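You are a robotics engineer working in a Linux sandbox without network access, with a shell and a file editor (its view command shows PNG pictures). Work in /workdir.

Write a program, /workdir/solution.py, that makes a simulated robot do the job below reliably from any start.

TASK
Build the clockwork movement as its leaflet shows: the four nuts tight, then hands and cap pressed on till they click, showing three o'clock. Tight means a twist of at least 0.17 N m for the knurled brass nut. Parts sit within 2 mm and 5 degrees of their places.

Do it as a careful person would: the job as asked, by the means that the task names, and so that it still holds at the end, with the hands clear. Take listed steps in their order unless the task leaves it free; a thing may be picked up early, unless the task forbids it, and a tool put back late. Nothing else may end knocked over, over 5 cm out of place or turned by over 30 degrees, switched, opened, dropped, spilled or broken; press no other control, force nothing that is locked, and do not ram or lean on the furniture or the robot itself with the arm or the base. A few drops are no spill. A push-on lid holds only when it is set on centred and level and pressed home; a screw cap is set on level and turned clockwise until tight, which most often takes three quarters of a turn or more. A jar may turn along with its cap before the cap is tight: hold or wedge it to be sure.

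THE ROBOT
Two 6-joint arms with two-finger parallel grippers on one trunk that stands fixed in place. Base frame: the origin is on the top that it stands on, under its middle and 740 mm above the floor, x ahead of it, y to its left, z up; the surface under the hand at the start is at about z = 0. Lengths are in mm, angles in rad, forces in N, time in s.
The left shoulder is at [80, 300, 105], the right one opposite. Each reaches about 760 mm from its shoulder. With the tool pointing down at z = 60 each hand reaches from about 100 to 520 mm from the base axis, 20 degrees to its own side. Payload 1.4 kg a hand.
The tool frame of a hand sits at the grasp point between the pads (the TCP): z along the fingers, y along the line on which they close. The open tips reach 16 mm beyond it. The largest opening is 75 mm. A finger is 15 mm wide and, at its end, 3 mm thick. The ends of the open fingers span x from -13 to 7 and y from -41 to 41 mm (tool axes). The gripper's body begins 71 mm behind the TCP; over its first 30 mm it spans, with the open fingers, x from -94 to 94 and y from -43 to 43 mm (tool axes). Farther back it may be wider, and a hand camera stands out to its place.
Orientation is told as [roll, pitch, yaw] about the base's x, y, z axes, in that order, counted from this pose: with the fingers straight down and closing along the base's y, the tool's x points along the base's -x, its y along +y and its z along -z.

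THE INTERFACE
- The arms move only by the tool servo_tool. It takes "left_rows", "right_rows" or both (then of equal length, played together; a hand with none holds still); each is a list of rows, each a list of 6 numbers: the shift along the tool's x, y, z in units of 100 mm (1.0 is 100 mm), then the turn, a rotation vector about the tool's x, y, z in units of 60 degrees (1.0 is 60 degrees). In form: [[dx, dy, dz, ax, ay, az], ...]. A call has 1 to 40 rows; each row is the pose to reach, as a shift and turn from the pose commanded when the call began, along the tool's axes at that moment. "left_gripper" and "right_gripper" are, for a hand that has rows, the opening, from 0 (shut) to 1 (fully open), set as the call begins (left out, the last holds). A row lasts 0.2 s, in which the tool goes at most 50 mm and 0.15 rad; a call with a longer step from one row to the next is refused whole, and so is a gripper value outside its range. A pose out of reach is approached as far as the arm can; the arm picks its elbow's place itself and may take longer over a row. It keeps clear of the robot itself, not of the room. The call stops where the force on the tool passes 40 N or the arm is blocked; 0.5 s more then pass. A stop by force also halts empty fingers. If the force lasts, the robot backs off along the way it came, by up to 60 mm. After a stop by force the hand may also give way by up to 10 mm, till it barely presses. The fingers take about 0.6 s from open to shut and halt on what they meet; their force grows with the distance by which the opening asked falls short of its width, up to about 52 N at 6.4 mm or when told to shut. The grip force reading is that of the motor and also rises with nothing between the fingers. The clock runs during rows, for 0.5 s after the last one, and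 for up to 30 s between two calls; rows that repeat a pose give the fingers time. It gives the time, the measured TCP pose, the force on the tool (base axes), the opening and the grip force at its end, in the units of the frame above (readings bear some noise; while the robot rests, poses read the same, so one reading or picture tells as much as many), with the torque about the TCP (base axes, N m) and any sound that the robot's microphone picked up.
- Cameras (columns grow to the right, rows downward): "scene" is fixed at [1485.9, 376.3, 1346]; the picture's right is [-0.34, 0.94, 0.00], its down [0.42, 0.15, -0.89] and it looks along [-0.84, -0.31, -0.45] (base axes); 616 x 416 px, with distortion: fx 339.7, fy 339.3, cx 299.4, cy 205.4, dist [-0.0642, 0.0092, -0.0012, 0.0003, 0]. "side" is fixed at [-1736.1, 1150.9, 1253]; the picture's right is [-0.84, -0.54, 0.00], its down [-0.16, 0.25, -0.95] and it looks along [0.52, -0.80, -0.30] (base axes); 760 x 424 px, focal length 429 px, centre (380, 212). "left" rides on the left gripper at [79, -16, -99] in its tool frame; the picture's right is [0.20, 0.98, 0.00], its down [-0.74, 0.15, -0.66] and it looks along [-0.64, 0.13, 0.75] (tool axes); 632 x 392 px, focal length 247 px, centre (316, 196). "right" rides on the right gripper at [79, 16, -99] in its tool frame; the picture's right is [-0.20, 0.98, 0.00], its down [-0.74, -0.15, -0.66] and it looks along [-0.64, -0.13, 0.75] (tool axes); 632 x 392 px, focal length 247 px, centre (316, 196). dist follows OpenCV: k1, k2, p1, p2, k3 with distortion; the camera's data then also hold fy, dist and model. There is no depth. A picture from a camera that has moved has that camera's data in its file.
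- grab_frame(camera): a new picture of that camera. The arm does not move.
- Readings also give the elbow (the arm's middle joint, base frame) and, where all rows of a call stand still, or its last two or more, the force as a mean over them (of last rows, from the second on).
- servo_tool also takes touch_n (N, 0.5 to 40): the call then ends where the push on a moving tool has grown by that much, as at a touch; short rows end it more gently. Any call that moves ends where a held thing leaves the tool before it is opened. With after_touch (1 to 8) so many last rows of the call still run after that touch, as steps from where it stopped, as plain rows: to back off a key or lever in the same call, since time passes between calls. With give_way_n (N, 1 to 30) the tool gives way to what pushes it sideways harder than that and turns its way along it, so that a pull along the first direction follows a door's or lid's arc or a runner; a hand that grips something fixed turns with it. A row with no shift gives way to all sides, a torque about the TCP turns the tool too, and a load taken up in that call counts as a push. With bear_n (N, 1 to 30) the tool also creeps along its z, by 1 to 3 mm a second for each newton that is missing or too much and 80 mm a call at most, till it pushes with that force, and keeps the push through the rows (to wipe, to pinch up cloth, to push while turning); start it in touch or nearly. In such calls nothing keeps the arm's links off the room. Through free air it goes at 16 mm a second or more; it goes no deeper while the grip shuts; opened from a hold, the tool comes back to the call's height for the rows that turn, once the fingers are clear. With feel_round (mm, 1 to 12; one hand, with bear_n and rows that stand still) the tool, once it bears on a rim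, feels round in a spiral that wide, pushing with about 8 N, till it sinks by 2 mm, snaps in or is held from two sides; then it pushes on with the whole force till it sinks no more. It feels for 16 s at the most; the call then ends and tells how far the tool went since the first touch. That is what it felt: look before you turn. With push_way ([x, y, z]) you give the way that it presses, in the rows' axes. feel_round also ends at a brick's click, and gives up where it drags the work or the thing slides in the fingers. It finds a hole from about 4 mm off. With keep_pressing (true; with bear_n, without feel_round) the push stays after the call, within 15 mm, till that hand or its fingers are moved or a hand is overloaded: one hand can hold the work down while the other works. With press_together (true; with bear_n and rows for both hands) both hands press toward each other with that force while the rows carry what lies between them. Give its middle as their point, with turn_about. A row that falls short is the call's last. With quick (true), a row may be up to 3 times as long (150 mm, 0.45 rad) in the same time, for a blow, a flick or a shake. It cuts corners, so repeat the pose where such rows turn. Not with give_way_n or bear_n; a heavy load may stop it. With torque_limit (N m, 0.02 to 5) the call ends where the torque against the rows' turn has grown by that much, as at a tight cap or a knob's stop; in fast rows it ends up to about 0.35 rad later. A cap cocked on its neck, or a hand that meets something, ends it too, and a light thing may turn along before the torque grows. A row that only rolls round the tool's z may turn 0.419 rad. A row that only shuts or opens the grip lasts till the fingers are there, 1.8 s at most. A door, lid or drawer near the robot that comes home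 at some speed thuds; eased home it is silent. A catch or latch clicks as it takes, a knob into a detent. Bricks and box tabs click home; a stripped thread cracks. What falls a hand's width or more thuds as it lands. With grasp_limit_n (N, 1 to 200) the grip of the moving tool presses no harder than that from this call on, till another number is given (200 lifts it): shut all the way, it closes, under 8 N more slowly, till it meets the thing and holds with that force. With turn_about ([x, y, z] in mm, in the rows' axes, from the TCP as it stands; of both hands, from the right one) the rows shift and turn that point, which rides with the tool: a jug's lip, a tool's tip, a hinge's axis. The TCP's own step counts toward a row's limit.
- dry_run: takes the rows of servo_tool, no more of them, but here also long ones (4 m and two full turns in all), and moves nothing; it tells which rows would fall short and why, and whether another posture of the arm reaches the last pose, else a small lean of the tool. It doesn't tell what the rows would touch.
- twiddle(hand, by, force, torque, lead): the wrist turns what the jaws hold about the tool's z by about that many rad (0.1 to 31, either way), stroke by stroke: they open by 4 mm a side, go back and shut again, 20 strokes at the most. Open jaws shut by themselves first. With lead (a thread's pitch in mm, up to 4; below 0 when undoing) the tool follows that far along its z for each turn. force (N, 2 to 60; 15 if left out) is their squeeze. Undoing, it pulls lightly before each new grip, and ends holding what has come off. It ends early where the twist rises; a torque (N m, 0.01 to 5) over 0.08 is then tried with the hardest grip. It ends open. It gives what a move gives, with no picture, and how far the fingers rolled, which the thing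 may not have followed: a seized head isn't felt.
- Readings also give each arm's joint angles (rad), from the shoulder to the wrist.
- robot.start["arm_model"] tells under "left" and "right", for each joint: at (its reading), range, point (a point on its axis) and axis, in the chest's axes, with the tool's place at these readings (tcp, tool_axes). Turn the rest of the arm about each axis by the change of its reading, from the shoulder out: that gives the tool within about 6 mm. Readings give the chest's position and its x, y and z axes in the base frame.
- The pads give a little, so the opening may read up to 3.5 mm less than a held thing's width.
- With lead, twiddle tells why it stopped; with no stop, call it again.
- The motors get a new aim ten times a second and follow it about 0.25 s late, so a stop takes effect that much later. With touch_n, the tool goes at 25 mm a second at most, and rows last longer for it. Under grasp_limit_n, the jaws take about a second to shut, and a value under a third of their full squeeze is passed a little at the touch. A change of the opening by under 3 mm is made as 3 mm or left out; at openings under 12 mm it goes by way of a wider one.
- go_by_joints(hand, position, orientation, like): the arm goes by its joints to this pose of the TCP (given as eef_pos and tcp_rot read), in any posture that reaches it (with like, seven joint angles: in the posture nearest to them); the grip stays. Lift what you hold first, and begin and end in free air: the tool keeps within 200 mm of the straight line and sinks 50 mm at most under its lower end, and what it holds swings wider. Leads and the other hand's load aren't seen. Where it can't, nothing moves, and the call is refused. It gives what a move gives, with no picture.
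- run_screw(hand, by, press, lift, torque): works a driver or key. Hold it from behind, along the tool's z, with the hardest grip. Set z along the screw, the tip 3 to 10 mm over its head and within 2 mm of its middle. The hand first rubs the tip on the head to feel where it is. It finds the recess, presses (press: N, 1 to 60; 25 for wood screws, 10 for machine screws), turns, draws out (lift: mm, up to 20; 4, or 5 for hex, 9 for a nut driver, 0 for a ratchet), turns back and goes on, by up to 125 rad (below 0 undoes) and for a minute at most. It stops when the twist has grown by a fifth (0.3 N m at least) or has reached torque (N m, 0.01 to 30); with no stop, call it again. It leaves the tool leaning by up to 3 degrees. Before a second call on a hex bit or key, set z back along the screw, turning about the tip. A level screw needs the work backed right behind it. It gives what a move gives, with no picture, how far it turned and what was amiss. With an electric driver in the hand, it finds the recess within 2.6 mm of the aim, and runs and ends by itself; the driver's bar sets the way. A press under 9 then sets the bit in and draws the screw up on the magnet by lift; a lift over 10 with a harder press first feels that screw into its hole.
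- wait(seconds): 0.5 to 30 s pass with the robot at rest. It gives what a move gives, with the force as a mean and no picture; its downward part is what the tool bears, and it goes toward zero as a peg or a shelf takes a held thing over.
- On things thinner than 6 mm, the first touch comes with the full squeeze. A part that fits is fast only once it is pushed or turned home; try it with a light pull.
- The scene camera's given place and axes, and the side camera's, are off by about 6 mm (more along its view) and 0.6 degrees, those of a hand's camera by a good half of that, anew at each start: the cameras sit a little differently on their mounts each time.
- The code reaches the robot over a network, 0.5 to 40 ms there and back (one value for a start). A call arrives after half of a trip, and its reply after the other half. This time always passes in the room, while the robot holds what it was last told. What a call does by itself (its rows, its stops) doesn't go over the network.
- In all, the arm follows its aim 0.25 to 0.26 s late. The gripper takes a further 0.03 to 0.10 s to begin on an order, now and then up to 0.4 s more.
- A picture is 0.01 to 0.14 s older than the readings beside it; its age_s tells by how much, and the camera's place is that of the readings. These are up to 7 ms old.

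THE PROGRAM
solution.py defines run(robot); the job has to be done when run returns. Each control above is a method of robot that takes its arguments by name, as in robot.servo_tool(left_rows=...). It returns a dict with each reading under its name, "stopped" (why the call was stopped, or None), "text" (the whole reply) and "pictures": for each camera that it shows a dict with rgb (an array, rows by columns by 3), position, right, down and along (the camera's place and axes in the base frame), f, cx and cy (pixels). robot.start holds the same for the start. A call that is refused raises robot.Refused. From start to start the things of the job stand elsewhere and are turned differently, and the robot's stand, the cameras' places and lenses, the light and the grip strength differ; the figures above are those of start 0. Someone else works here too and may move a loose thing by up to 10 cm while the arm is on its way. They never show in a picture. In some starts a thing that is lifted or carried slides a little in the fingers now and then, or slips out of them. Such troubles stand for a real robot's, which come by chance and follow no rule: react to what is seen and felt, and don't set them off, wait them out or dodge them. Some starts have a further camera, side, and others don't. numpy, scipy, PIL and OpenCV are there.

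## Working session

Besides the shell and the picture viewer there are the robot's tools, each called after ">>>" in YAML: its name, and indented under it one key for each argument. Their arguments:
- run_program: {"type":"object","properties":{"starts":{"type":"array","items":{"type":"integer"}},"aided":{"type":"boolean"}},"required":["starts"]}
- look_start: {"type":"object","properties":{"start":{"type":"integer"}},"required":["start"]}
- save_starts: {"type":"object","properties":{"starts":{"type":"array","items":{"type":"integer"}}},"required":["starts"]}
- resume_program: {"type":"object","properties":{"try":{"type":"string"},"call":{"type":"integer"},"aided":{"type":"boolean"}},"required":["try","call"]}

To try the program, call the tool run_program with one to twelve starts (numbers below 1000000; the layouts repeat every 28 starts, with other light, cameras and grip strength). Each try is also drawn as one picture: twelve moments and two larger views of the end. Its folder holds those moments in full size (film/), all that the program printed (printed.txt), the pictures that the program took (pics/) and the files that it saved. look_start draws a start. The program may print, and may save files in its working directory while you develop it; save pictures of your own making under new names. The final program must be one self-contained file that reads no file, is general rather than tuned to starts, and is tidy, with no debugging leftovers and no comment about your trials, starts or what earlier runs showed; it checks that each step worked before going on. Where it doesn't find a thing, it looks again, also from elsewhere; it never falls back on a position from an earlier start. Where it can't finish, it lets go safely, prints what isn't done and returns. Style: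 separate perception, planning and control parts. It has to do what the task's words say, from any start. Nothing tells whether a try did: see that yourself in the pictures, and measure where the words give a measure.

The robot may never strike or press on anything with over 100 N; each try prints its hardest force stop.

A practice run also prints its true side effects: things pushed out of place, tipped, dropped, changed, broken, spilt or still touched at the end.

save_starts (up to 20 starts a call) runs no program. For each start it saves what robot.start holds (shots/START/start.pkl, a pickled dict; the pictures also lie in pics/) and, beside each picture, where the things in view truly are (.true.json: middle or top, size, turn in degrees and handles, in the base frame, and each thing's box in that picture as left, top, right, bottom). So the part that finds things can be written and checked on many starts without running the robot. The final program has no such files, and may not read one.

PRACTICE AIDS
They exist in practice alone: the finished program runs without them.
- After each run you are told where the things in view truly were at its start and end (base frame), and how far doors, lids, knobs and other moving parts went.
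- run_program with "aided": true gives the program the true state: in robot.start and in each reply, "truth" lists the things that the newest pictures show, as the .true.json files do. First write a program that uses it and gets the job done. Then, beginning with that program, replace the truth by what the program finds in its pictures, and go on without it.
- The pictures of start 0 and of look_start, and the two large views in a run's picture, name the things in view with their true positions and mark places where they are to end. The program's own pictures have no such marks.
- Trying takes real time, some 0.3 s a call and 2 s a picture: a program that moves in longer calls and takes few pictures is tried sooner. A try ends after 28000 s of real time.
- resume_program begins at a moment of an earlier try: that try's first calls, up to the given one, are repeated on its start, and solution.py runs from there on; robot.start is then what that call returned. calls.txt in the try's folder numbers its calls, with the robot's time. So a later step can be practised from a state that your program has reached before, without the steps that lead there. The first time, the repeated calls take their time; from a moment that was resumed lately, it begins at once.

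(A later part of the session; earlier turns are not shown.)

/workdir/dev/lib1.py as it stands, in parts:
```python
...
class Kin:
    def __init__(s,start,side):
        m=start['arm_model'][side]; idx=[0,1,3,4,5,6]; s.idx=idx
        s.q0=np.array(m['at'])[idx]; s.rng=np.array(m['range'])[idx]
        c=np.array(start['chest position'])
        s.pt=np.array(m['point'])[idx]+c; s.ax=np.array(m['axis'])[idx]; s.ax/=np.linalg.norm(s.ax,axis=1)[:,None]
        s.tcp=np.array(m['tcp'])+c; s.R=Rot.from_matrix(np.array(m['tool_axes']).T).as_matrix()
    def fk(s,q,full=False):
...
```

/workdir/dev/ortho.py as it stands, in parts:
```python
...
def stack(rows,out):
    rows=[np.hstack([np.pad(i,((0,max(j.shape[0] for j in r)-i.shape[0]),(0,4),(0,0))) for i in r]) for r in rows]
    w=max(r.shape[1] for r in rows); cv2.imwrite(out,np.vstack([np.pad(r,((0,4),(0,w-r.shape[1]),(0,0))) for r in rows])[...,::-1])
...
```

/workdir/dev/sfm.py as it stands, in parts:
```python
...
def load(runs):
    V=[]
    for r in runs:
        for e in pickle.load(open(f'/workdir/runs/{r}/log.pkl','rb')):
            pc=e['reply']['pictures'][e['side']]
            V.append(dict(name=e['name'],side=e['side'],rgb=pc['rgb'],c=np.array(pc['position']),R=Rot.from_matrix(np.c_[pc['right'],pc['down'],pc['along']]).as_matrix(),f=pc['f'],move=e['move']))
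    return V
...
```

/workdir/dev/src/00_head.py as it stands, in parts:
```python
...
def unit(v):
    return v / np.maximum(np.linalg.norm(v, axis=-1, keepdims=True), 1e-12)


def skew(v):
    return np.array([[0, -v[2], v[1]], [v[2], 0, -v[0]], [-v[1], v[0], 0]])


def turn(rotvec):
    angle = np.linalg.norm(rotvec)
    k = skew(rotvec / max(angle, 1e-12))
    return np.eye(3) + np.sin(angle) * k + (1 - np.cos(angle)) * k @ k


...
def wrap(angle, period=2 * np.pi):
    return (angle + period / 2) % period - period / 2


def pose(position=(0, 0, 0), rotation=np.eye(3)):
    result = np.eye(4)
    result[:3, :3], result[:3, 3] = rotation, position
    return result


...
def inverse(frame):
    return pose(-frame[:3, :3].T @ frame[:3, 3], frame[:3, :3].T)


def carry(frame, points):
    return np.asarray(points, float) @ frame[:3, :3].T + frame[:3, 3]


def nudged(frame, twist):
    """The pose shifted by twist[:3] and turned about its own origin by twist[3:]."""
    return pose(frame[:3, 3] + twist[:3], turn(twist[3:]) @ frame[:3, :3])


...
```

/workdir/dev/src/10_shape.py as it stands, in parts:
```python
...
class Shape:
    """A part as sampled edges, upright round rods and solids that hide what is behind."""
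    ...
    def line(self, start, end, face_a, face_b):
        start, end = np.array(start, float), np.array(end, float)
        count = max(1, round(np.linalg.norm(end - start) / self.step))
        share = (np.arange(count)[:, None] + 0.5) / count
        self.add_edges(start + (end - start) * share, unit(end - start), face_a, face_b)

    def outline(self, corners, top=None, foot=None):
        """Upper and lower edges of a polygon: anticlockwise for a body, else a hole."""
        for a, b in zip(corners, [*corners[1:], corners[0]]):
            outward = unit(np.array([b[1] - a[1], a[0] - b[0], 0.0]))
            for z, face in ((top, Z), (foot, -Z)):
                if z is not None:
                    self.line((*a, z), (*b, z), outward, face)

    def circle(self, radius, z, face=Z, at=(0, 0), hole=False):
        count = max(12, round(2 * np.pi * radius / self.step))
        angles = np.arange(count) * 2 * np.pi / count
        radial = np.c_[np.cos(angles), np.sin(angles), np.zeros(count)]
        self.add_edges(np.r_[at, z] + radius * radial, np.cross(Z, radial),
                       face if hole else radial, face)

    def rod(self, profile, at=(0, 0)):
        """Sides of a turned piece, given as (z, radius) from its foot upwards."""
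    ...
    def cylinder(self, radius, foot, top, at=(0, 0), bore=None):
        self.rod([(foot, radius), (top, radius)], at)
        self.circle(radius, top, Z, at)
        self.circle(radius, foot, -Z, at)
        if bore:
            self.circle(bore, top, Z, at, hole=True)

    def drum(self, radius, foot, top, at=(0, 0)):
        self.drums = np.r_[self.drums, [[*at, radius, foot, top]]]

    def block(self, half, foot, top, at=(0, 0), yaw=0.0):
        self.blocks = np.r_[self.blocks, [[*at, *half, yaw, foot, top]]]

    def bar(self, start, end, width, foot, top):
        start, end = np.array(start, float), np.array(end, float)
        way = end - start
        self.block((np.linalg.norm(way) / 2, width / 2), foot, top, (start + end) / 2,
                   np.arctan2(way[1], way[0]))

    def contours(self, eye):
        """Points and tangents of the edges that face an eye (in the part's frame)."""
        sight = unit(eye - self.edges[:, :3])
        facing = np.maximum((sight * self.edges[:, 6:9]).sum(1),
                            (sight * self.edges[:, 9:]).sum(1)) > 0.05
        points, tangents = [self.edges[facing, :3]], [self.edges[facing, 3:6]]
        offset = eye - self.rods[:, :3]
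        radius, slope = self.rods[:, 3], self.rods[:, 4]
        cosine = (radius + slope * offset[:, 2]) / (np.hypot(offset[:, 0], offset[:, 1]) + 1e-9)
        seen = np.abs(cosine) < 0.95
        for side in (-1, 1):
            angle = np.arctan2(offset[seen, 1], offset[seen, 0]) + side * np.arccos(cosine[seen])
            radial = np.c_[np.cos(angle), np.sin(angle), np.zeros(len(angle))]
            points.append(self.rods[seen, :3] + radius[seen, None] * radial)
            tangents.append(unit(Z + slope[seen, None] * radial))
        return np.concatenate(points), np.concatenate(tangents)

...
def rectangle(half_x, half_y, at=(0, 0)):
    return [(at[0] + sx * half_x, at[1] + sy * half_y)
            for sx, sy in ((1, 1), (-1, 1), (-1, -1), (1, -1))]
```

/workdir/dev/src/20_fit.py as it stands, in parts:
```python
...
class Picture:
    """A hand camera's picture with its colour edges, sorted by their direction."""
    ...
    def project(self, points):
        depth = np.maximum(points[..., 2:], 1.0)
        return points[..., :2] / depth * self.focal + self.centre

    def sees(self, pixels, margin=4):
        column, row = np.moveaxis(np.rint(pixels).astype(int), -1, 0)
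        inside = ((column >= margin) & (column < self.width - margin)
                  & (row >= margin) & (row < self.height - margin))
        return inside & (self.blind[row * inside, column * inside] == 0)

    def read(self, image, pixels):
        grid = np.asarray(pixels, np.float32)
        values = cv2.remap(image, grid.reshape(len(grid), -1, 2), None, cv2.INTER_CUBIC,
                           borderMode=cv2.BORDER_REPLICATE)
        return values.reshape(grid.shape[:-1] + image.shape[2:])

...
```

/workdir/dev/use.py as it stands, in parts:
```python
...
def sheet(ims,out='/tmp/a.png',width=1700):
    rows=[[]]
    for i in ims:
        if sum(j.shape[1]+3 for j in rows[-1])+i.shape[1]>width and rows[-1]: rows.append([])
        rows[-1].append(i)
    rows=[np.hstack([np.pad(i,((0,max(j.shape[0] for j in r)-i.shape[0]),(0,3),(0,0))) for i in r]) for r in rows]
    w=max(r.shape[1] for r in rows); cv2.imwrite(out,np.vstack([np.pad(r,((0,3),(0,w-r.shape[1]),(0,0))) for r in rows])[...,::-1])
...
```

```bash
cd /workdir/dev; python - <<'E'
s=open('src/10_shape.py').read()
s=s.replace('''    def contours(self, eye):''','''    def ring(self, inner, outer, foot, top, pieces=16):
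        middle = (inner + outer) / 2
        for k in range(pieces):
            angles = (k + np.array([-0.05, 1.05])) * 2 * np.pi / pieces
            self.bar(*polar(middle, angles), outer - inner - 0.6, foot, top)

    def distance(self, points):
        """From each point (in the part's frame) to the nearest solid; below 0 inside."""
        points, drums, blocks = points[..., None, :], self.drums, self.blocks

        def gap(*sides):
            sides = np.array(sides)
            return np.linalg.norm(np.maximum(sides, 0), axis=0) + np.minimum(sides.max(0), 0)

        z = points[..., 2]
        to_drums = gap(np.linalg.norm(points[..., :2] - drums[:, :2], axis=-1) - drums[:, 2],
                       np.maximum(drums[:, 3] - z, z - drums[:, 4]))
        dx, dy = points[..., 0] - blocks[:, 0], points[..., 1] - blocks[:, 1]
        cos, sin = np.cos(blocks[:, 4]), np.sin(blocks[:, 4])
        to_blocks = gap(np.abs(dx * cos + dy * sin) - blocks[:, 2],
                        np.abs(dy * cos - dx * sin) - blocks[:, 3],
                        np.maximum(blocks[:, 5] - z, z - blocks[:, 6]))
        return np.concatenate([to_drums, to_blocks], axis=-1).min(-1)

    def contours(self, eye):''')
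s+='''

def polar(radius, angle):
    return radius * np.stack([np.cos(angle), np.sin(angle)], axis=-1)
'''
s=s.replace("\n\n\n\ndef polar","\n\n\ndef polar")
open('src/10_shape.py','w').write(s)
E
cat > src/15_parts.py <<'E'
# The kit. Each part's frame lies under its middle hole as it is to be fitted:
# x toward XII, z up. Heights of places are counted from the table.

PLATE_TOP, PIN_TOP, ARBOR_TOP = 21.0, 74.0, 118.0
PILLAR_TOP, STUD_TOP, FRAME_THICKNESS = 76.3, 93.0, 3.0
PINS = {"great wheel": (-48.8, 0), "minute wheel": (0, 0), "small wheel": (27.7, 27.25),
        "escape wheel": (48, 0), "anchor": (82, 0)}
STUDS = rectangle(80, 52)
TUBE_RADIUS, TUBE_LENGTH = 6.3, 54.0


def back_plate_shape():
    shape = Shape(5.0)
    shape.outline(rectangle(108, 78), foot=0.5)
    shape.outline(rectangle(107, 76.6), top=17.5)
    shape.outline(rectangle(96, 65), top=PLATE_TOP)
    shape.block((108, 78), 0, 16.5)
    shape.block((96, 65), 10, PLATE_TOP)
    shape.step = 3.5
    for at in PINS.values():
        top = ARBOR_TOP if at == (0, 0) else PIN_TOP
        shape.rod([(PLATE_TOP + 1, 2.4), (top - 4, 2.4), (top - 1, 1.5)], at)
    for at in STUDS:
        shape.rod([(PLATE_TOP, 7.8), (39.6, 4.1), (48.3, 6.9), (60.9, 4.2), (PILLAR_TOP, 8)], at)
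        shape.circle(7.8, PLATE_TOP, -Z, at)
        shape.circle(8, PILLAR_TOP, Z, at)
        shape.cylinder(2.6, PILLAR_TOP, STUD_TOP, at)
    return shape


def tube_shape(bare_from, bare_to):
    """The steel tube of a wheel or the anchor, covered between these heights."""
    shape = Shape(2.0)
    shape.rod([(0, TUBE_RADIUS), (bare_to, TUBE_RADIUS)])
    shape.rod([(bare_from, TUBE_RADIUS), (TUBE_LENGTH - 0.5, TUBE_RADIUS)])
    shape.circle(TUBE_RADIUS, 0, -Z)
    shape.circle(TUBE_RADIUS - 0.2, TUBE_LENGTH)
    shape.circle(2.45, TUBE_LENGTH, hole=True)
    shape.drum(TUBE_RADIUS, 0, TUBE_LENGTH)
    return shape


def wheel_shape(spokes, inner, outer, top, barrel=0.0):
    shape = tube_shape(top + 4, max(top - 16, 2))
    collar, half_spoke = 9.5, 2.1
    shape.circle(collar, top + 0.9)
    shape.drum(collar, top - 3, top + 1)
    shape.drum(barrel, 0, top - 4)
    shape.ring(inner, outer, top - 3, top)
    shape.step = 3.0
    shape.circle(outer, top)
    for first in np.arange(spokes) * 2 * np.pi / spokes - np.pi / 2:
        def arc(radius, count):
            inset = np.arcsin(half_spoke / radius)
            return polar(radius, first + np.linspace(inset, 2 * np.pi / spokes - inset, count))
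        window = [arc(collar, 2)[0], *arc(inner, 8), arc(collar, 2)[1]]
        for a, b in zip(window, window[1:]):
            shape.line((*a, top), (*b, top), Z, Z)
        shape.bar(polar(8, first), polar(inner, first), 2 * half_spoke, top - 3, top)
    return shape


def anchor_shape():
    foot, top = 32.5, 36.9
    shape = tube_shape(top, foot)
    arm = [(2, 6.9), (-9.1, 28), (-23.6, 25.6), (-29.6, 21.2), (-12.7, 22.7), (-3.6, 5.5)]
    for side in (1, -1):
        shape.outline([(x, side * y) for x, y in arm][::side], top, foot)
        shape.bar((-0.5, side * 5), (-10.5, side * 25.3), 4.8, foot, top)
        shape.bar((-10.5, side * 25.3), (-26, side * 23), 4, foot, top)
    return shape


def front_plate_shape():
    shape, top = Shape(4.5), FRAME_THICKNESS
    for side in (1, -1):
        shape.outline(rectangle(89, 8, (0, side * 52)), top, 0)
        shape.block((89, 8), 0, top, (0, side * 52))
        shape.block((7, 44), 0, top, (side * 80, 0))
        for z, face in ((top, Z), (0, -Z)):
            shape.line((side * 87, -44, z), (side * 87, 44, z), X * side, face)
            for half in (1, -1):
                shape.line((side * 73, half * 5, z), (side * 73, half * 44, z), -X * side, face)
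                shape.line((side * 6, half * 9, z), (side * 6, half * 44, z), X * side, face)
                shape.line((side * 9, half * 5, z), (side * 73, half * 5, z), Y * half, face)
        shape.rod([(top, 2), (10, 2)], (0, side * 52))
    shape.block((73, 5), 0, top)
    shape.block((6, 44), 0, top)
    for at in STUDS:
        shape.circle(3.3, top, Z, at, hole=True)
    shape.step = 2.5
    shape.cylinder(10.2, top, 13.8, bore=2.55)
    return shape


def dial_shape():
    inner, outer, foot, top = 41.6, 62.0, 8.5, 11.0
    shape = Shape(5.0)
    shape.circle(outer, top)
    shape.circle(outer, foot, -Z)
    shape.circle(inner, top, hole=True)
    shape.ring(inner, outer, foot, top, pieces=20)
    shape.step = 1.2
    for side in (1, -1):
        shape.line((62.5, side * 7.4, 10.6), (71, side * 0.8, 10.6), Z, Z)
        shape.drum(5.4, 0, foot, (0, side * 52))
        shape.drum(3.5, 0, foot, (side * 52, 0))
    return shape


def hand_shape(hub, neck, widest, half_width, length):
    shape, level = Shape(1.5), 2.0
    shape.cylinder(hub, 0, 8, bore=2.25)
    side = [(hub, 1.6), (neck, 1.7), (widest, half_width), (length, 0.2)]
    for a, b in zip(side, side[1:]):
        for sign in (1, -1):
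            shape.line((a[0], sign * a[1], level), (b[0], sign * b[1], level), Z, Z)
    shape.bar((0, 0), (length - 3, 0), 3.2, level - 1, level)
    shape.bar((widest - 2, 0), (widest + 4, 0), 1.4 * half_width, level - 1, level)
    return shape


def nut_shape():
    shape = Shape(1.5)
    shape.cylinder(12.1, 3.2, 13, bore=2.9)
    return shape


def cap_shape():
    shape = Shape(1.2)
    shape.rod([(0, 6.75), (8.8, 6.75), (10.1, 6.45)])
    shape.circle(6.75, 0, -Z)
    shape.circle(6.45, 10.1)
    return shape


@dataclass(eq=False)
class Kind:
    name: str
    shape: Shape
    colour: str
    face: float          # height of the face by which it is found
    rest: float          # height at which it waits
    symmetry: int        # like positions in a turn; 0 for a round part

    def __post_init__(self):
        self.skin = self.shape.edges[::max(1, len(self.shape.edges) // 70), :3]
        self.radius = np.linalg.norm(self.shape.edges[:, :2], axis=1).max()
        self.height = max(self.shape.drums[:, 4].max(), self.shape.edges[:, 2].max())


BACK_PLATE = Kind("back plate", back_plate_shape(), "brass", PLATE_TOP, 0, 1)
WHEELS = [Kind("great wheel", wheel_shape(6, 35, 40.2, 15, barrel=19), "brass", 15, 10, 6),
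          Kind("minute wheel", wheel_shape(5, 25, 30.2, 22), "brass", 22, 10, 5),
          Kind("small wheel", wheel_shape(4, 20, 25.2, 29), "brass", 29, 10, 4),
          Kind("escape wheel", wheel_shape(3, 14, 17.6, 36), "brass", 36, 10, 3),
          Kind("anchor", anchor_shape(), "blue", 36.9, 10, 1)]
FRONT_PLATE = Kind("front plate", front_plate_shape(), "brass", FRAME_THICKNESS, 14, 2)
DIAL = Kind("dial", dial_shape(), "white", 11, 0, 1)
NUT = Kind("nut", nut_shape(), "brass", 13, 0, 0)
HOUR_HAND = Kind("hour hand", hand_shape(7.8, 26, 30, 5.8, 41.3), "blue", 2, 0, 1)
MINUTE_HAND = Kind("minute hand", hand_shape(6.8, 43.5, 47, 3.1, 58.5), "blue", 2, 0, 1)
CAP = Kind("cap", cap_shape(), "brass", 10, 0, 0)
KIT = [BACK_PLATE, FRONT_PLATE, DIAL, *WHEELS, HOUR_HAND, MINUTE_HAND, NUT, NUT, NUT, NUT, CAP]

# The gripper in its tool frame. A finger's sections, from the tip: z, x of the side
# toward the camera, x of the far side, and y of its two faces from half the opening.
FINGER = [(14.3, 6.2, -5.6, 0.0, 2.5), (-12.5, 6.2, -29.0, 0.6, 7.3), (-48.0, 6.2, -61.0, 3.0, 22.1)]
FULL_OPENING = 75.0


def finger_corners(opening, side):
    """Per section: the inner and outer corner toward the camera, then the far ones."""
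    return np.array([[(x, side * (opening / 2 + y), z)
                      for x, y in ((near, inner), (near, outer), (far, inner + 3), (far, inner))]
                     for z, near, far, inner, outer in FINGER])


def open_fingers_shape(opening):
    shape = Shape(2.0)
    for side in (1, -1):
        tip, knee, root = finger_corners(opening, side)
        for a, b in ((tip[0], tip[1]), (tip[0], tip[3]), (tip[1], knee[1]), (tip[3], knee[3]),
                     (knee[1], root[1]), (knee[3], (knee[3] + root[3]) / 2)):
            shape.line(a, b, X, X)
    return shape


def gripper_hulls(opening):
    """Convex pieces of the gripper that its own camera sees."""
    hulls = [np.array([(x, y, z) for x in (-60, 16) for z in (-56, -95)
                       for y in np.array([-1, 1]) * max(opening / 2 + 28, 48)])]
    for side in (1, -1):
        tip, knee, root = finger_corners(opening, side)
        hulls += [np.r_[tip, knee], np.r_[knee, root], np.r_[root, root + (0, side * 3, -14)]]
    return hulls
E
cat > src/30_arm.py <<'E'
# =============================================================================
# The arms' linkage
# =============================================================================

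class Linkage:
    """An arm as the robot's own model gives it. Works on many postures at once."""

    TURNING = [0, 1, 3, 4, 5, 6]
    MASSES = np.array([1.3, 0.9, 0.46, 0.35, 0.7])

    def __init__(self, start, side):
        model, chest = start["arm_model"][side], np.array(start["chest position"])
        self.at = np.array(model["at"])[self.TURNING]
        self.low, self.high = np.array(model["range"])[self.TURNING].T
        self.points = np.array(model["point"])[self.TURNING] + chest
        self.axes = unit(np.array(model["axis"])[self.TURNING])
        axes = Rotation.from_matrix(np.transpose(model["tool_axes"])).as_matrix()
        self.tool = pose(np.array(model["tcp"]) + chest, axes)
        self.base = self.points[0, :2]

    def chain(self, joints):
        """The tool's pose, and a point on and the direction of each joint's axis."""
        angles = (np.asarray(joints) - self.at)[..., None, None]
        frame = np.broadcast_to(np.eye(4), angles.shape[:-3] + (4, 4))
        points, axes = [], []
        for k, (point, axis) in enumerate(zip(self.points, self.axes)):
            points.append(frame[..., :3, :3] @ point + frame[..., :3, 3])
            axes.append(frame[..., :3, :3] @ axis)
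            cross, angle = skew(axis), angles[..., k, :, :]
            change = np.sin(angle) * cross + (1 - np.cos(angle)) * (cross @ cross)
            step = np.zeros(frame.shape)
            step[..., :3, :3], step[..., :3, 3] = change, -change @ point
            frame = frame + frame @ step
        return frame @ self.tool, np.stack(points, -2), np.stack(axes, -2)

    def tool_at(self, joints):
        return self.chain(joints)[0]

    def motion(self, joints):
        """The tool's pose and its twist per unit of each joint (in columns)."""
        tool, points, axes = self.chain(joints)
        swing = np.cross(axes, tool[..., None, :3, 3] - points)
        return tool, np.swapaxes(np.concatenate([swing, axes], -1), -1, -2)

    def solve(self, targets, seed=None):
        """Joints for these tool poses and how far they are inside their ranges."""
        targets = np.asarray(targets)
        joints = np.array(np.broadcast_to(self.guess(targets) if seed is None else seed,
                                          targets.shape[:-2] + (6,)))
        scale = np.array([300.0] * 3 + [1.0] * 3)
        for _ in range(25):
            tool, motion = self.motion(joints)
            twist = np.cross(tool[..., :3, :3], targets[..., :3, :3], axis=-2).sum(-1) / 2
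            error = np.concatenate([targets[..., :3, 3] - tool[..., :3, 3], twist], -1) / scale
            if np.abs(error).max() < 1e-6:
                break
            motion = motion / scale[:, None]
            back = np.swapaxes(motion, -1, -2)
            step = np.linalg.solve(back @ motion + 1e-4 * np.eye(6), back @ error[..., None])[..., 0]
            joints += step * np.minimum(1, 0.4 / (np.abs(step).max(-1, keepdims=True) + 1e-12))
        margin = np.minimum(joints - self.low, self.high - joints).min(-1)
        return joints, np.where(np.abs(error).max(-1) < 1e-3, margin, -1.0)

    def guess(self, targets):
        offset = targets[..., :2, 3] - self.base
        bearing = np.arctan2(offset[..., 1], offset[..., 0])
        heading = np.arctan2(-targets[..., 0, 1], targets[..., 1, 1])
        joints = np.zeros(targets.shape[:-2] + (6,)) + (0, 0.3, 1.5, 1.1, np.pi / 2, 0)
        joints[..., 0], joints[..., 5] = -bearing, wrap(heading - bearing)
        return joints

    def loads(self, joints):
        """Rough torques (N m) of the arm's own weight on its joints."""
        tool, points, axes = self.chain(joints)
        middles = np.r_[(points[1:4] + points[2:5]) / 2, [points[5], carry(tool, (8, 0, -90))]]
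        weights = -9.81e-3 * self.MASSES[:, None] * Z
        return np.array([0] + [np.cross(middles[k - 1:] - points[k], weights[k - 1:]).sum(0) @ axes[k]
                               for k in range(1, 6)])
E
cat > src/35_world.py <<'E'
# =============================================================================
# Perception: one estimate of the arms' errors and the parts' poses (a Kalman filter)
# =============================================================================

def transport(origin, point):
    """Turns a twist about one point into the same twist about another."""
    matrix = np.eye(6)
    matrix[:3, 3:] = -skew(point - origin)
    return matrix


def axes_of(frame):
    return np.kron(np.eye(2), frame[:3, :3])


class Belief:
    """The joint covariance of all that is estimated; each owner has a slice of it."""

    def __init__(self):
        self.covariance = np.zeros((0, 0))
        self.owners = []

    def enrol(self, owner, covariance):
        size = len(self.covariance)
        owner.slot = slice(size, size + len(covariance))
        self.covariance = np.pad(self.covariance, (0, len(covariance)))
        self.covariance[owner.slot, owner.slot] = covariance
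        self.owners.append(owner)

    def blank(self):
        return np.zeros((6, len(self.covariance)))

    def doubt(self, slopes):
        return slopes @ self.covariance @ slopes.T

    def redefine(self, slot, slopes, noise):
        """The errors in a slot become this mix of the present errors, plus noise."""
        rows, own = slopes @ self.covariance, self.doubt(slopes) + noise
        self.covariance[slot], self.covariance[:, slot] = rows, rows.T
        self.covariance[slot, slot] = own

    def loosen(self, owner, noise):
        self.covariance[owner.slot, owner.slot] += noise

    def learn(self, slopes, information, pull):
        """Takes in a measured twist, given as its information and information * twist."""
        reach = self.covariance @ slopes.T
        gain = reach @ np.linalg.inv(np.eye(6) + information @ slopes @ reach)
        change = gain @ pull
        self.covariance -= gain @ information @ reach.T
        self.covariance = (self.covariance + self.covariance.T) / 2
        for owner in self.owners:
            owner.correct(change[owner.slot])


class Tool:
    """Where a tool truly is. Each joint has an offset, sags under load and wanders."""

    OFFSET = np.full(6, 0.03)
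    SAG = np.radians([0, 0.04, 0.06, 0.4, 0.75, 0.3])
    SAG_DOUBT = np.radians([0.001, 0.04, 0.04, 0.25, 0.4, 0.5])
    WANDER = np.array([1.6, 1.2, 1.4, 2.0, 2.0, 2.5]) * 1e-3
    parent = None

    def __init__(self, belief, linkage):
        self.belief, self.linkage = belief, linkage
        self.errors = np.r_[np.zeros(6), self.SAG, np.zeros(6)]
        self.joints = linkage.at.copy()
        self.loads = linkage.loads(self.joints)
        belief.enrol(self, np.diag(np.r_[self.OFFSET, self.SAG_DOUBT, self.WANDER] ** 2))

    def correct(self, change):
        self.errors += change

    def deviation(self, loads):
        return self.errors[:6] + self.errors[6:12] * loads + self.errors[12:]

    def follow(self, joints):
        """Takes a new reading; the wander is forgotten with the way that was gone."""
        kept = np.exp(-0.02 - np.linalg.norm(joints - self.joints) / 0.6)
        self.joints, self.loads = joints, self.linkage.loads(joints)
        slot, slopes = slice(self.slot.stop - 6, self.slot.stop), self.belief.blank()
        slopes[:, slot] = kept * np.eye(6)
        self.errors[12:] *= kept
        self.belief.redefine(slot, slopes, np.diag((1 - kept ** 2) * self.WANDER ** 2))

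    def true_joints(self):
        return self.joints + self.deviation(self.loads)

    def as_read(self, true_joints):
        return true_joints - self.deviation(self.linkage.loads(true_joints))

    @property
    def frame(self):
        return self.linkage.tool_at(self.true_joints())

    def slopes(self):
        motion, slopes = self.linkage.motion(self.true_joints())[1], self.belief.blank()
        slopes[:, self.slot] = np.c_[motion, motion * self.loads, motion]
        return slopes


class Body:
    """A part or a camera: on the table (no parent), on a tool or on another part."""

    def __init__(self, belief, kind, local, covariance, parent=None):
        self.belief, self.kind, self.local, self.parent = belief, kind, local, parent
        self.sightings = 0
        belief.enrol(self, covariance)

    def correct(self, change):
        self.local = nudged(self.local, change)

    @property
    def frame(self):
        return self.parent.frame @ self.local if self.parent else self.local

    def slopes(self):
        if self.parent is None:
            slopes = self.belief.blank()
            slopes[:, self.slot] = np.eye(6)
            return slopes
        base = self.parent.frame
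        slopes = transport(base[:3, 3], (base @ self.local)[:3, 3]) @ self.parent.slopes()
        slopes[:, self.slot] += axes_of(base)
        return slopes

    def hand_over(self, parent, noise):
        """From now on it moves with another parent; the noise is in the room's axes."""
        frame, slopes, axes = self.frame, self.slopes(), np.eye(6)
        if parent:
            slopes, axes = relative_slopes(self, parent), axes_of(parent.frame).T
        self.parent, self.local = parent, inverse(parent.frame) @ frame if parent else frame
        self.belief.redefine(self.slot, axes @ slopes, axes @ noise @ axes.T)

    def reset(self, parent, local, covariance):
        self.parent, self.local = parent, local
        self.belief.redefine(self.slot, self.belief.blank(), covariance)

    def loosen(self, noise):
        axes = axes_of(self.parent.frame).T if self.parent else np.eye(6)
        self.belief.loosen(self, axes @ noise @ axes.T)


def relative_slopes(body, other):
    """How the errors move a body as seen from another."""
    return body.slopes() - transport(other.frame[:3, 3], body.frame[:3, 3]) @ other.slopes()
E
cat > /tmp/t.py <<'E'
exec(open('/workdir/dev/use.py').read())
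import time
st=pickle.load(open('/workdir/shots/4/start.pkl','rb'))
Lk=Linkage(st,'left')
def grip(h,t,p): return pose(p,turn(Z*h)@turn(-Y*t)@TOOL_DOWN)
T=np.array([grip(h,t,(300,100,100)) for h in np.linspace(-2,1,30) for t in np.linspace(0,0.7,8)])
t0=time.time(); q,m=Lk.solve(T); print(time.time()-t0); print(m.reshape(30,8)[::3]); print(q[::27]); print(Lk.guess(T)[::27])
t0=time.time(); 
for i in range(20): Lk.solve(T[100],q[100]+0.01)
print((time.time()-t0)/20)
for k in KIT: print(k.name,len(k.shape.edges),len(k.shape.rods),len(k.shape.drums),len(k.shape.blocks),k.radius,k.height)
E
python /tmp/t.py
```

```text
0.0044193267822265625
[[0.3  0.32 0.35 0.36 0.38 0.38 0.39 0.38]
 [0.28 0.35 0.4  0.46 0.51 0.56 0.61 0.66]
 [0.27 0.36 0.45 0.53 0.62 0.71 0.79 0.88]
 [0.27 0.37 0.48 0.59 0.69 0.8  0.9  0.81]
 [0.26 0.38 0.49 0.61 0.72 0.84 0.87 0.77]
 [0.27 0.38 0.49 0.6  0.71 0.83 0.89 0.78]
 [0.27 0.37 0.46 0.56 0.66 0.75 0.85 0.85]
 [0.28 0.35 0.42 0.49 0.56 0.63 0.69 0.76]
 [0.29 0.33 0.37 0.4  0.43 0.46 0.48 0.5 ]
 [0.3  0.31 0.31 0.3  0.29 0.28 0.25 0.22]]
[[ 0.82  0.21  1.69  1.24  1.57 -1.18]
 [ 0.68  0.1   1.8   1.08  1.32 -0.99]
 [ 0.56 -0.12  2.08  0.74  1.15 -0.72]
 [ 0.72  0.23  1.66  1.16  1.55 -0.25]
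 [ 0.7  -0.04  1.97  0.81  1.59  0.04]
 [ 0.8  -0.26  2.25  0.5   1.86  0.36]
 [ 0.67  0.14  1.75  1.1   1.71  0.73]
 [ 0.82  0.04  1.89  1.02  2.03  1.15]
 [ 0.56  0.18  1.72  1.23  1.57  1.35]]
[[ 0.69  0.3   1.5   1.1   1.57 -1.31]
 [ 0.69  0.3   1.5   1.1   1.57 -1.  ]
 [ 0.69  0.3   1.5   1.1   1.57 -0.68]
 [ 0.69  0.3   1.5   1.1   1.57 -0.27]
 [ 0.69  0.3   1.5   1.1   1.57  0.04]
 [ 0.69  0.3   1.5   1.1   1.57  0.35]
 [ 0.69  0.3   1.5   1.1   1.57  0.76]
 [ 0.69  0.3   1.5   1.1   1.57  1.07]
 [ 0.69  0.3   1.5   1.1   1.57  1.49]]
0.0004676342010498047
back plate 632 172 30 2 131.76423936817878 117.0
front plate 792 8 3 6 106.23088063270491 13.8
dial 226 0 4 20 70.53742658605228 11.0
great wheel 357 19 5 22 40.20000000000001 54.0
minute wheel 229 17 5 21 30.200000000000003 54.0
small wheel 194 16 5 20 25.200000000000003 54.0
escape wheel 151 17 5 19 17.6 54.0
anchor 227 24 3 4 36.13011209503785 54.0
hour hand 126 5 1 2 40.597475772053855 8.0
minute hand 138 5 1 2 57.78250776078345 8.0
nut 114 7 1 0 12.100000000000001 13.0
nut 114 7 1 0 12.100000000000001 13.0
nut 114 7 1 0 12.100000000000001 13.0
nut 114 7 1 0 12.100000000000001 13.0
cap 69 9 2 0 6.750000000000001 10.1
```

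```bash
cd /workdir/dev; cat > /tmp/sv.py <<'E'
exec(open('/workdir/dev/use.py').read())
st=pickle.load(open('/workdir/shots/4/start.pkl','rb'))
def post(side,b,r,z,lean,roll,sl=0):
    Lk=Linkage(st,side); R=turn(Z*b)@turn(-Y*lean)@turn(X*sl)@TOOL_DOWN@turn(-Z*roll)
    q,m=Lk.solve(pose((*(Lk.base+polar(r,b)),z),R)); return q,m
S={'left':[(0.05,165,205,0.12,0),(-0.25,270,195,0.2,-1.3,-0.15),(-0.65,170,205,0.12,0),(-0.95,290,190,0.25,1.3,0.2),(-0.5,370,185,0.45,-0.7,0)],
   'right':[(0.0,170,205,0.12,0),(0.15,215,200,0.15,1.6,0.15),(0.6,150,205,0.1,0),(1.15,160,205,0.1,-0.3),(1.0,290,190,0.25,-1.4,-0.2),(0.6,370,185,0.45,0.8,0)]}
import matplotlib
E
sed -i '/import matplotlib/d' /tmp/sv.py; cat >> /tmp/sv.py <<'E'
G=np.stack(np.meshgrid(np.arange(60,560,4),np.arange(-420,520,4),indexing='ij'),-1); G=np.concatenate([G,np.full(G.shape[:2]+(1,),12)],-1).astype(float)
ims=[]
for side in S:
    Lk=Linkage(st,side); pc=st['pictures'][side]; Mn=inverse(Lk.tool_at(Lk.at))@pose(pc['position'],np.c_[pc['right'],pc['down'],pc['along']])
    P=Picture(pc)
    for h in gripper_hulls(0): cv2.fillConvexPoly(P.blind,cv2.convexHull(P.project(carry(inverse(Mn),h)).astype(np.int32)),1)
    cnt=np.zeros(G.shape[:2])
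    for a in S[side]:
        q,m=post(side,*a); print(side,q.round(2).tolist(),m)
        C=Lk.tool_at(q)@Mn; c=carry(inverse(C),G); ok=P.sees(P.project(c),15)&(c[...,2]>0); d=np.linalg.norm(c,axis=-1)
        v=ok*np.clip((250/d)**2*(C[2,3]/d),0,1); cnt+=ok&(d<400)
        ims.append((v*255).astype(np.uint8))
    ims.append(np.clip(cnt*60,0,255).astype(np.uint8))
out=[]
for im in ims:
    im=cv2.cvtColor(im,cv2.COLOR_GRAY2RGB)
    for k in range(28):
        for t in json.load(open(f'/workdir/shots/{k}/pics/000_scene.true.json'))['things']:
            cv2.circle(im,(int((t['centre'][1]+420)/4),int((t['centre'][0]-60)/4)),0,(255,0,0),-1)
    out.append(cv2.resize(im[::-1,::-1],None,fx=1.6,fy=1.6))
sheet(out,width=1550)
E
python /tmp/sv.py
```

```text
left [-0.05, -0.29, 1.73, 1.58, 1.57, 0.0] -0.04309846997601796
left [0.32, -0.11, 1.64, 1.4, 1.43, -1.23] 0.13480580789060337
left [0.65, -0.27, 1.72, 1.57, 1.57, 0.0] -0.03758779729200046
left [0.92, -0.09, 1.65, 1.33, 1.76, 1.27] 0.21054554309570128
left [0.59, 0.11, 1.5, 1.08, 1.61, -0.62] 0.4594795506778009
right [0.0, -0.27, 1.72, 1.57, 1.57, 0.0] -0.037199581381709645
right [0.25, -0.31, 1.78, 1.51, 1.44, 4.78] -2.722031588687608
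right [0.6, -0.33, 1.76, 1.61, 1.57, 0.0] -0.07358211783678148
right [1.08, -0.3, 1.74, 1.6, 1.56, 0.23] -0.06272461436452326
right [0.96, -0.11, 1.67, 1.32, 1.76, 1.36] 0.21362389178384444
right [0.7, 0.1, 1.52, 1.07, 1.61, -0.71] 0.4658507893595738
```

View /tmp/a.png

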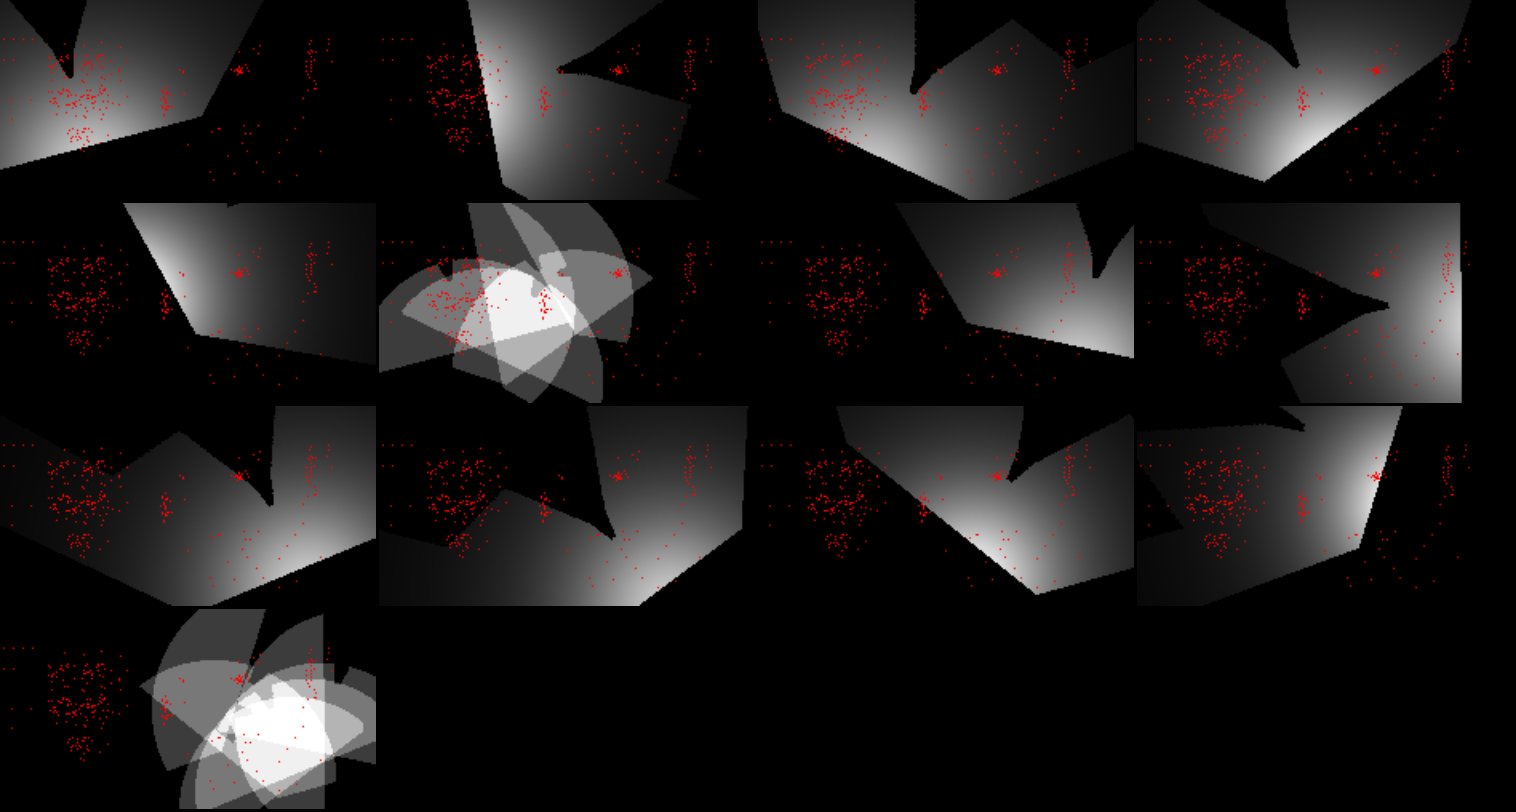

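```bash
cd /workdir/dev; python - <<'E'
s=open('src/30_arm.py').read()
s=s.replace("""        joints[..., 0], joints[..., 5] = -bearing, wrap(heading - bearing)
""","""        joints[..., 0] = bearing * self.axes[0, 2]
        joints[..., 5] = wrap(heading - bearing) * np.sign(self.axes[5, 2])
""")
open('src/30_arm.py','w').write(s)
E
cat > /tmp/sv.py <<'E'
exec(open('/workdir/dev/use.py').read())
st=pickle.load(open('/workdir/shots/4/start.pkl','rb'))
rng=np.random.default_rng(1)
G=np.stack(np.meshgrid(np.arange(60,560,8),np.arange(-420,520,8),indexing='ij'),-1); G=np.concatenate([G,np.full(G.shape[:2]+(1,),12)],-1).astype(float)
ims=[]
for side,reg,n in (('left',(140,480,-40,450),5),('right',(85,500,-340,130),6)):
    Lk=Linkage(st,side); print(Lk.axes.round(1).tolist()); pc=st['pictures'][side]; Mn=inverse(Lk.tool_at(Lk.at))@pose(pc['position'],np.c_[pc['right'],pc['down'],pc['along']])
    P=Picture(pc)
    for h in gripper_hulls(0): cv2.fillConvexPoly(P.blind,cv2.convexHull(P.project(carry(inverse(Mn),h)).astype(np.int32)),1)
    P.blind=cv2.dilate(P.blind,np.ones((25,25)))
    Q=np.round(rng.uniform([-0.3,-0.6,1.1,0.8,1.15,-1.7],[1.3,0.5,2.2,1.4,2.0,1.7],(12000,6))*20)/20
    T=Lk.tool_at(Q); ok=(T[:,2,3]>175)&(T[:,0,3]<400)&(T[:,0,3]>150)&(T[:,2,2]<-0.85)&(np.abs(T[:,1,3])<330)&((T@Mn)[:,0,3]>130)&((T@Mn)[:,0,3]<450)
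    Q=Q[ok][:2500]; V=[]
    for q in Q:
        C=Lk.tool_at(q)@Mn; c=carry(inverse(C),G); ok=P.sees(P.project(c),25)&(c[...,2]>0); d=np.linalg.norm(c,axis=-1)
        V.append(ok*np.clip((300/d)**2*(C[2,3]/d),0,0.9))
    V=np.array(V); Wt=(G[...,0]>reg[0])&(G[...,0]<reg[1])&(G[...,1]>reg[2])&(G[...,1]<reg[3])
    sel=list(range(n))
    for it in range(4):
        for j in range(n):
            rest=sum(V[k] for i,k in enumerate(sel) if i!=j); sel[j]=int(np.argmax(((1-np.exp(-1.3*(rest+V)))*Wt).sum((1,2))))
    sel.sort(key=lambda k:Q[k][0])
    for k in sel: print(side,Q[k].tolist(),Lk.tool_at(Q[k])[:3,3],(Lk.tool_at(Q[k])@Mn)[:3,3]); ims.append((V[k]*255).astype(np.uint8))
    ims.append(np.clip(V[sel].sum(0)*100,0,255).astype(np.uint8))
out=[]
for im in ims:
    im=cv2.resize(cv2.cvtColor(im,cv2.COLOR_GRAY2RGB),None,fx=3,fy=3)
    for k in range(28):
        for t in json.load(open(f'/workdir/shots/{k}/pics/000_scene.true.json'))['things']:
            cv2.circle(im,(int((t['centre'][1]+420)/8*3),int((t['centre'][0]-60)/8*3)),0,(255,0,0),-1)
    out.append(im[::-1,::-1])
sheet(out,width=1450)
E
python /tmp/sv.py
```

```text
[[0.0, 0.0, -1.0], [0.0, 1.0, 0.0], [0.0, 1.0, 0.0], [0.0, 1.0, 0.0], [1.0, -0.0, -0.0], [0.0, 0.0, 1.0]]
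left [-0.15, -0.05, 1.75, 1.05, 1.2, 0.75] [380.58 259.25 182.68] [297.3  221.   272.93]
left [0.15, -0.35, 1.9, 1.4, 1.35, 0.25] [226.72 227.22 180.34] [134.28 228.33 269.76]
left [0.15, 0.2, 1.35, 1.4, 1.2, 0.65] [367.09 167.53 206.8 ] [290.56 158.16 309.75]
left [0.5, -0.3, 1.85, 1.2, 1.3, 1.25] [245.66 101.97 210.8 ] [174.12  83.14 316.01]
left [0.8, 0.1, 1.5, 1.3, 1.45, 1.55] [256.66   5.94 193.29] [200.35 -32.35 302.4 ]
[[0.0, 0.0, 1.0], [-0.0, 1.0, 0.0], [-0.0, 1.0, 0.0], [-0.0, 1.0, 0.0], [-1.0, -0.0, 0.0], [-0.0, 0.0, -1.0]]
right [0.2, -0.4, 1.95, 1.3, 1.6, -1.45] [ 289.55 -302.94  182.92] [ 251.72 -385.28  273.01]
right [0.5, 0.3, 1.4, 1.35, 1.15, 1.35] [322.76 -34.32 176.93] [295.8  -11.94 299.8 ]
right [0.5, 0.1, 1.45, 1.35, 1.25, 0.35] [294.84 -95.63 202.43] [ 209.95 -132.39  290.57]
right [0.8, -0.4, 2.0, 1.3, 1.9, -1.55] [ 278.03 -212.3   189.99] [ 276.31 -274.22  301.75]
right [0.85, 0.05, 1.7, 1.05, 1.25, 1.7] [229.09  34.85 180.52] [188.52  50.29 300.69]
right [0.9, -0.1, 1.6, 1.4, 1.65, -0.15] [ 229.98 -117.45  202.2 ] [ 157.63 -189.51  279.01]
```

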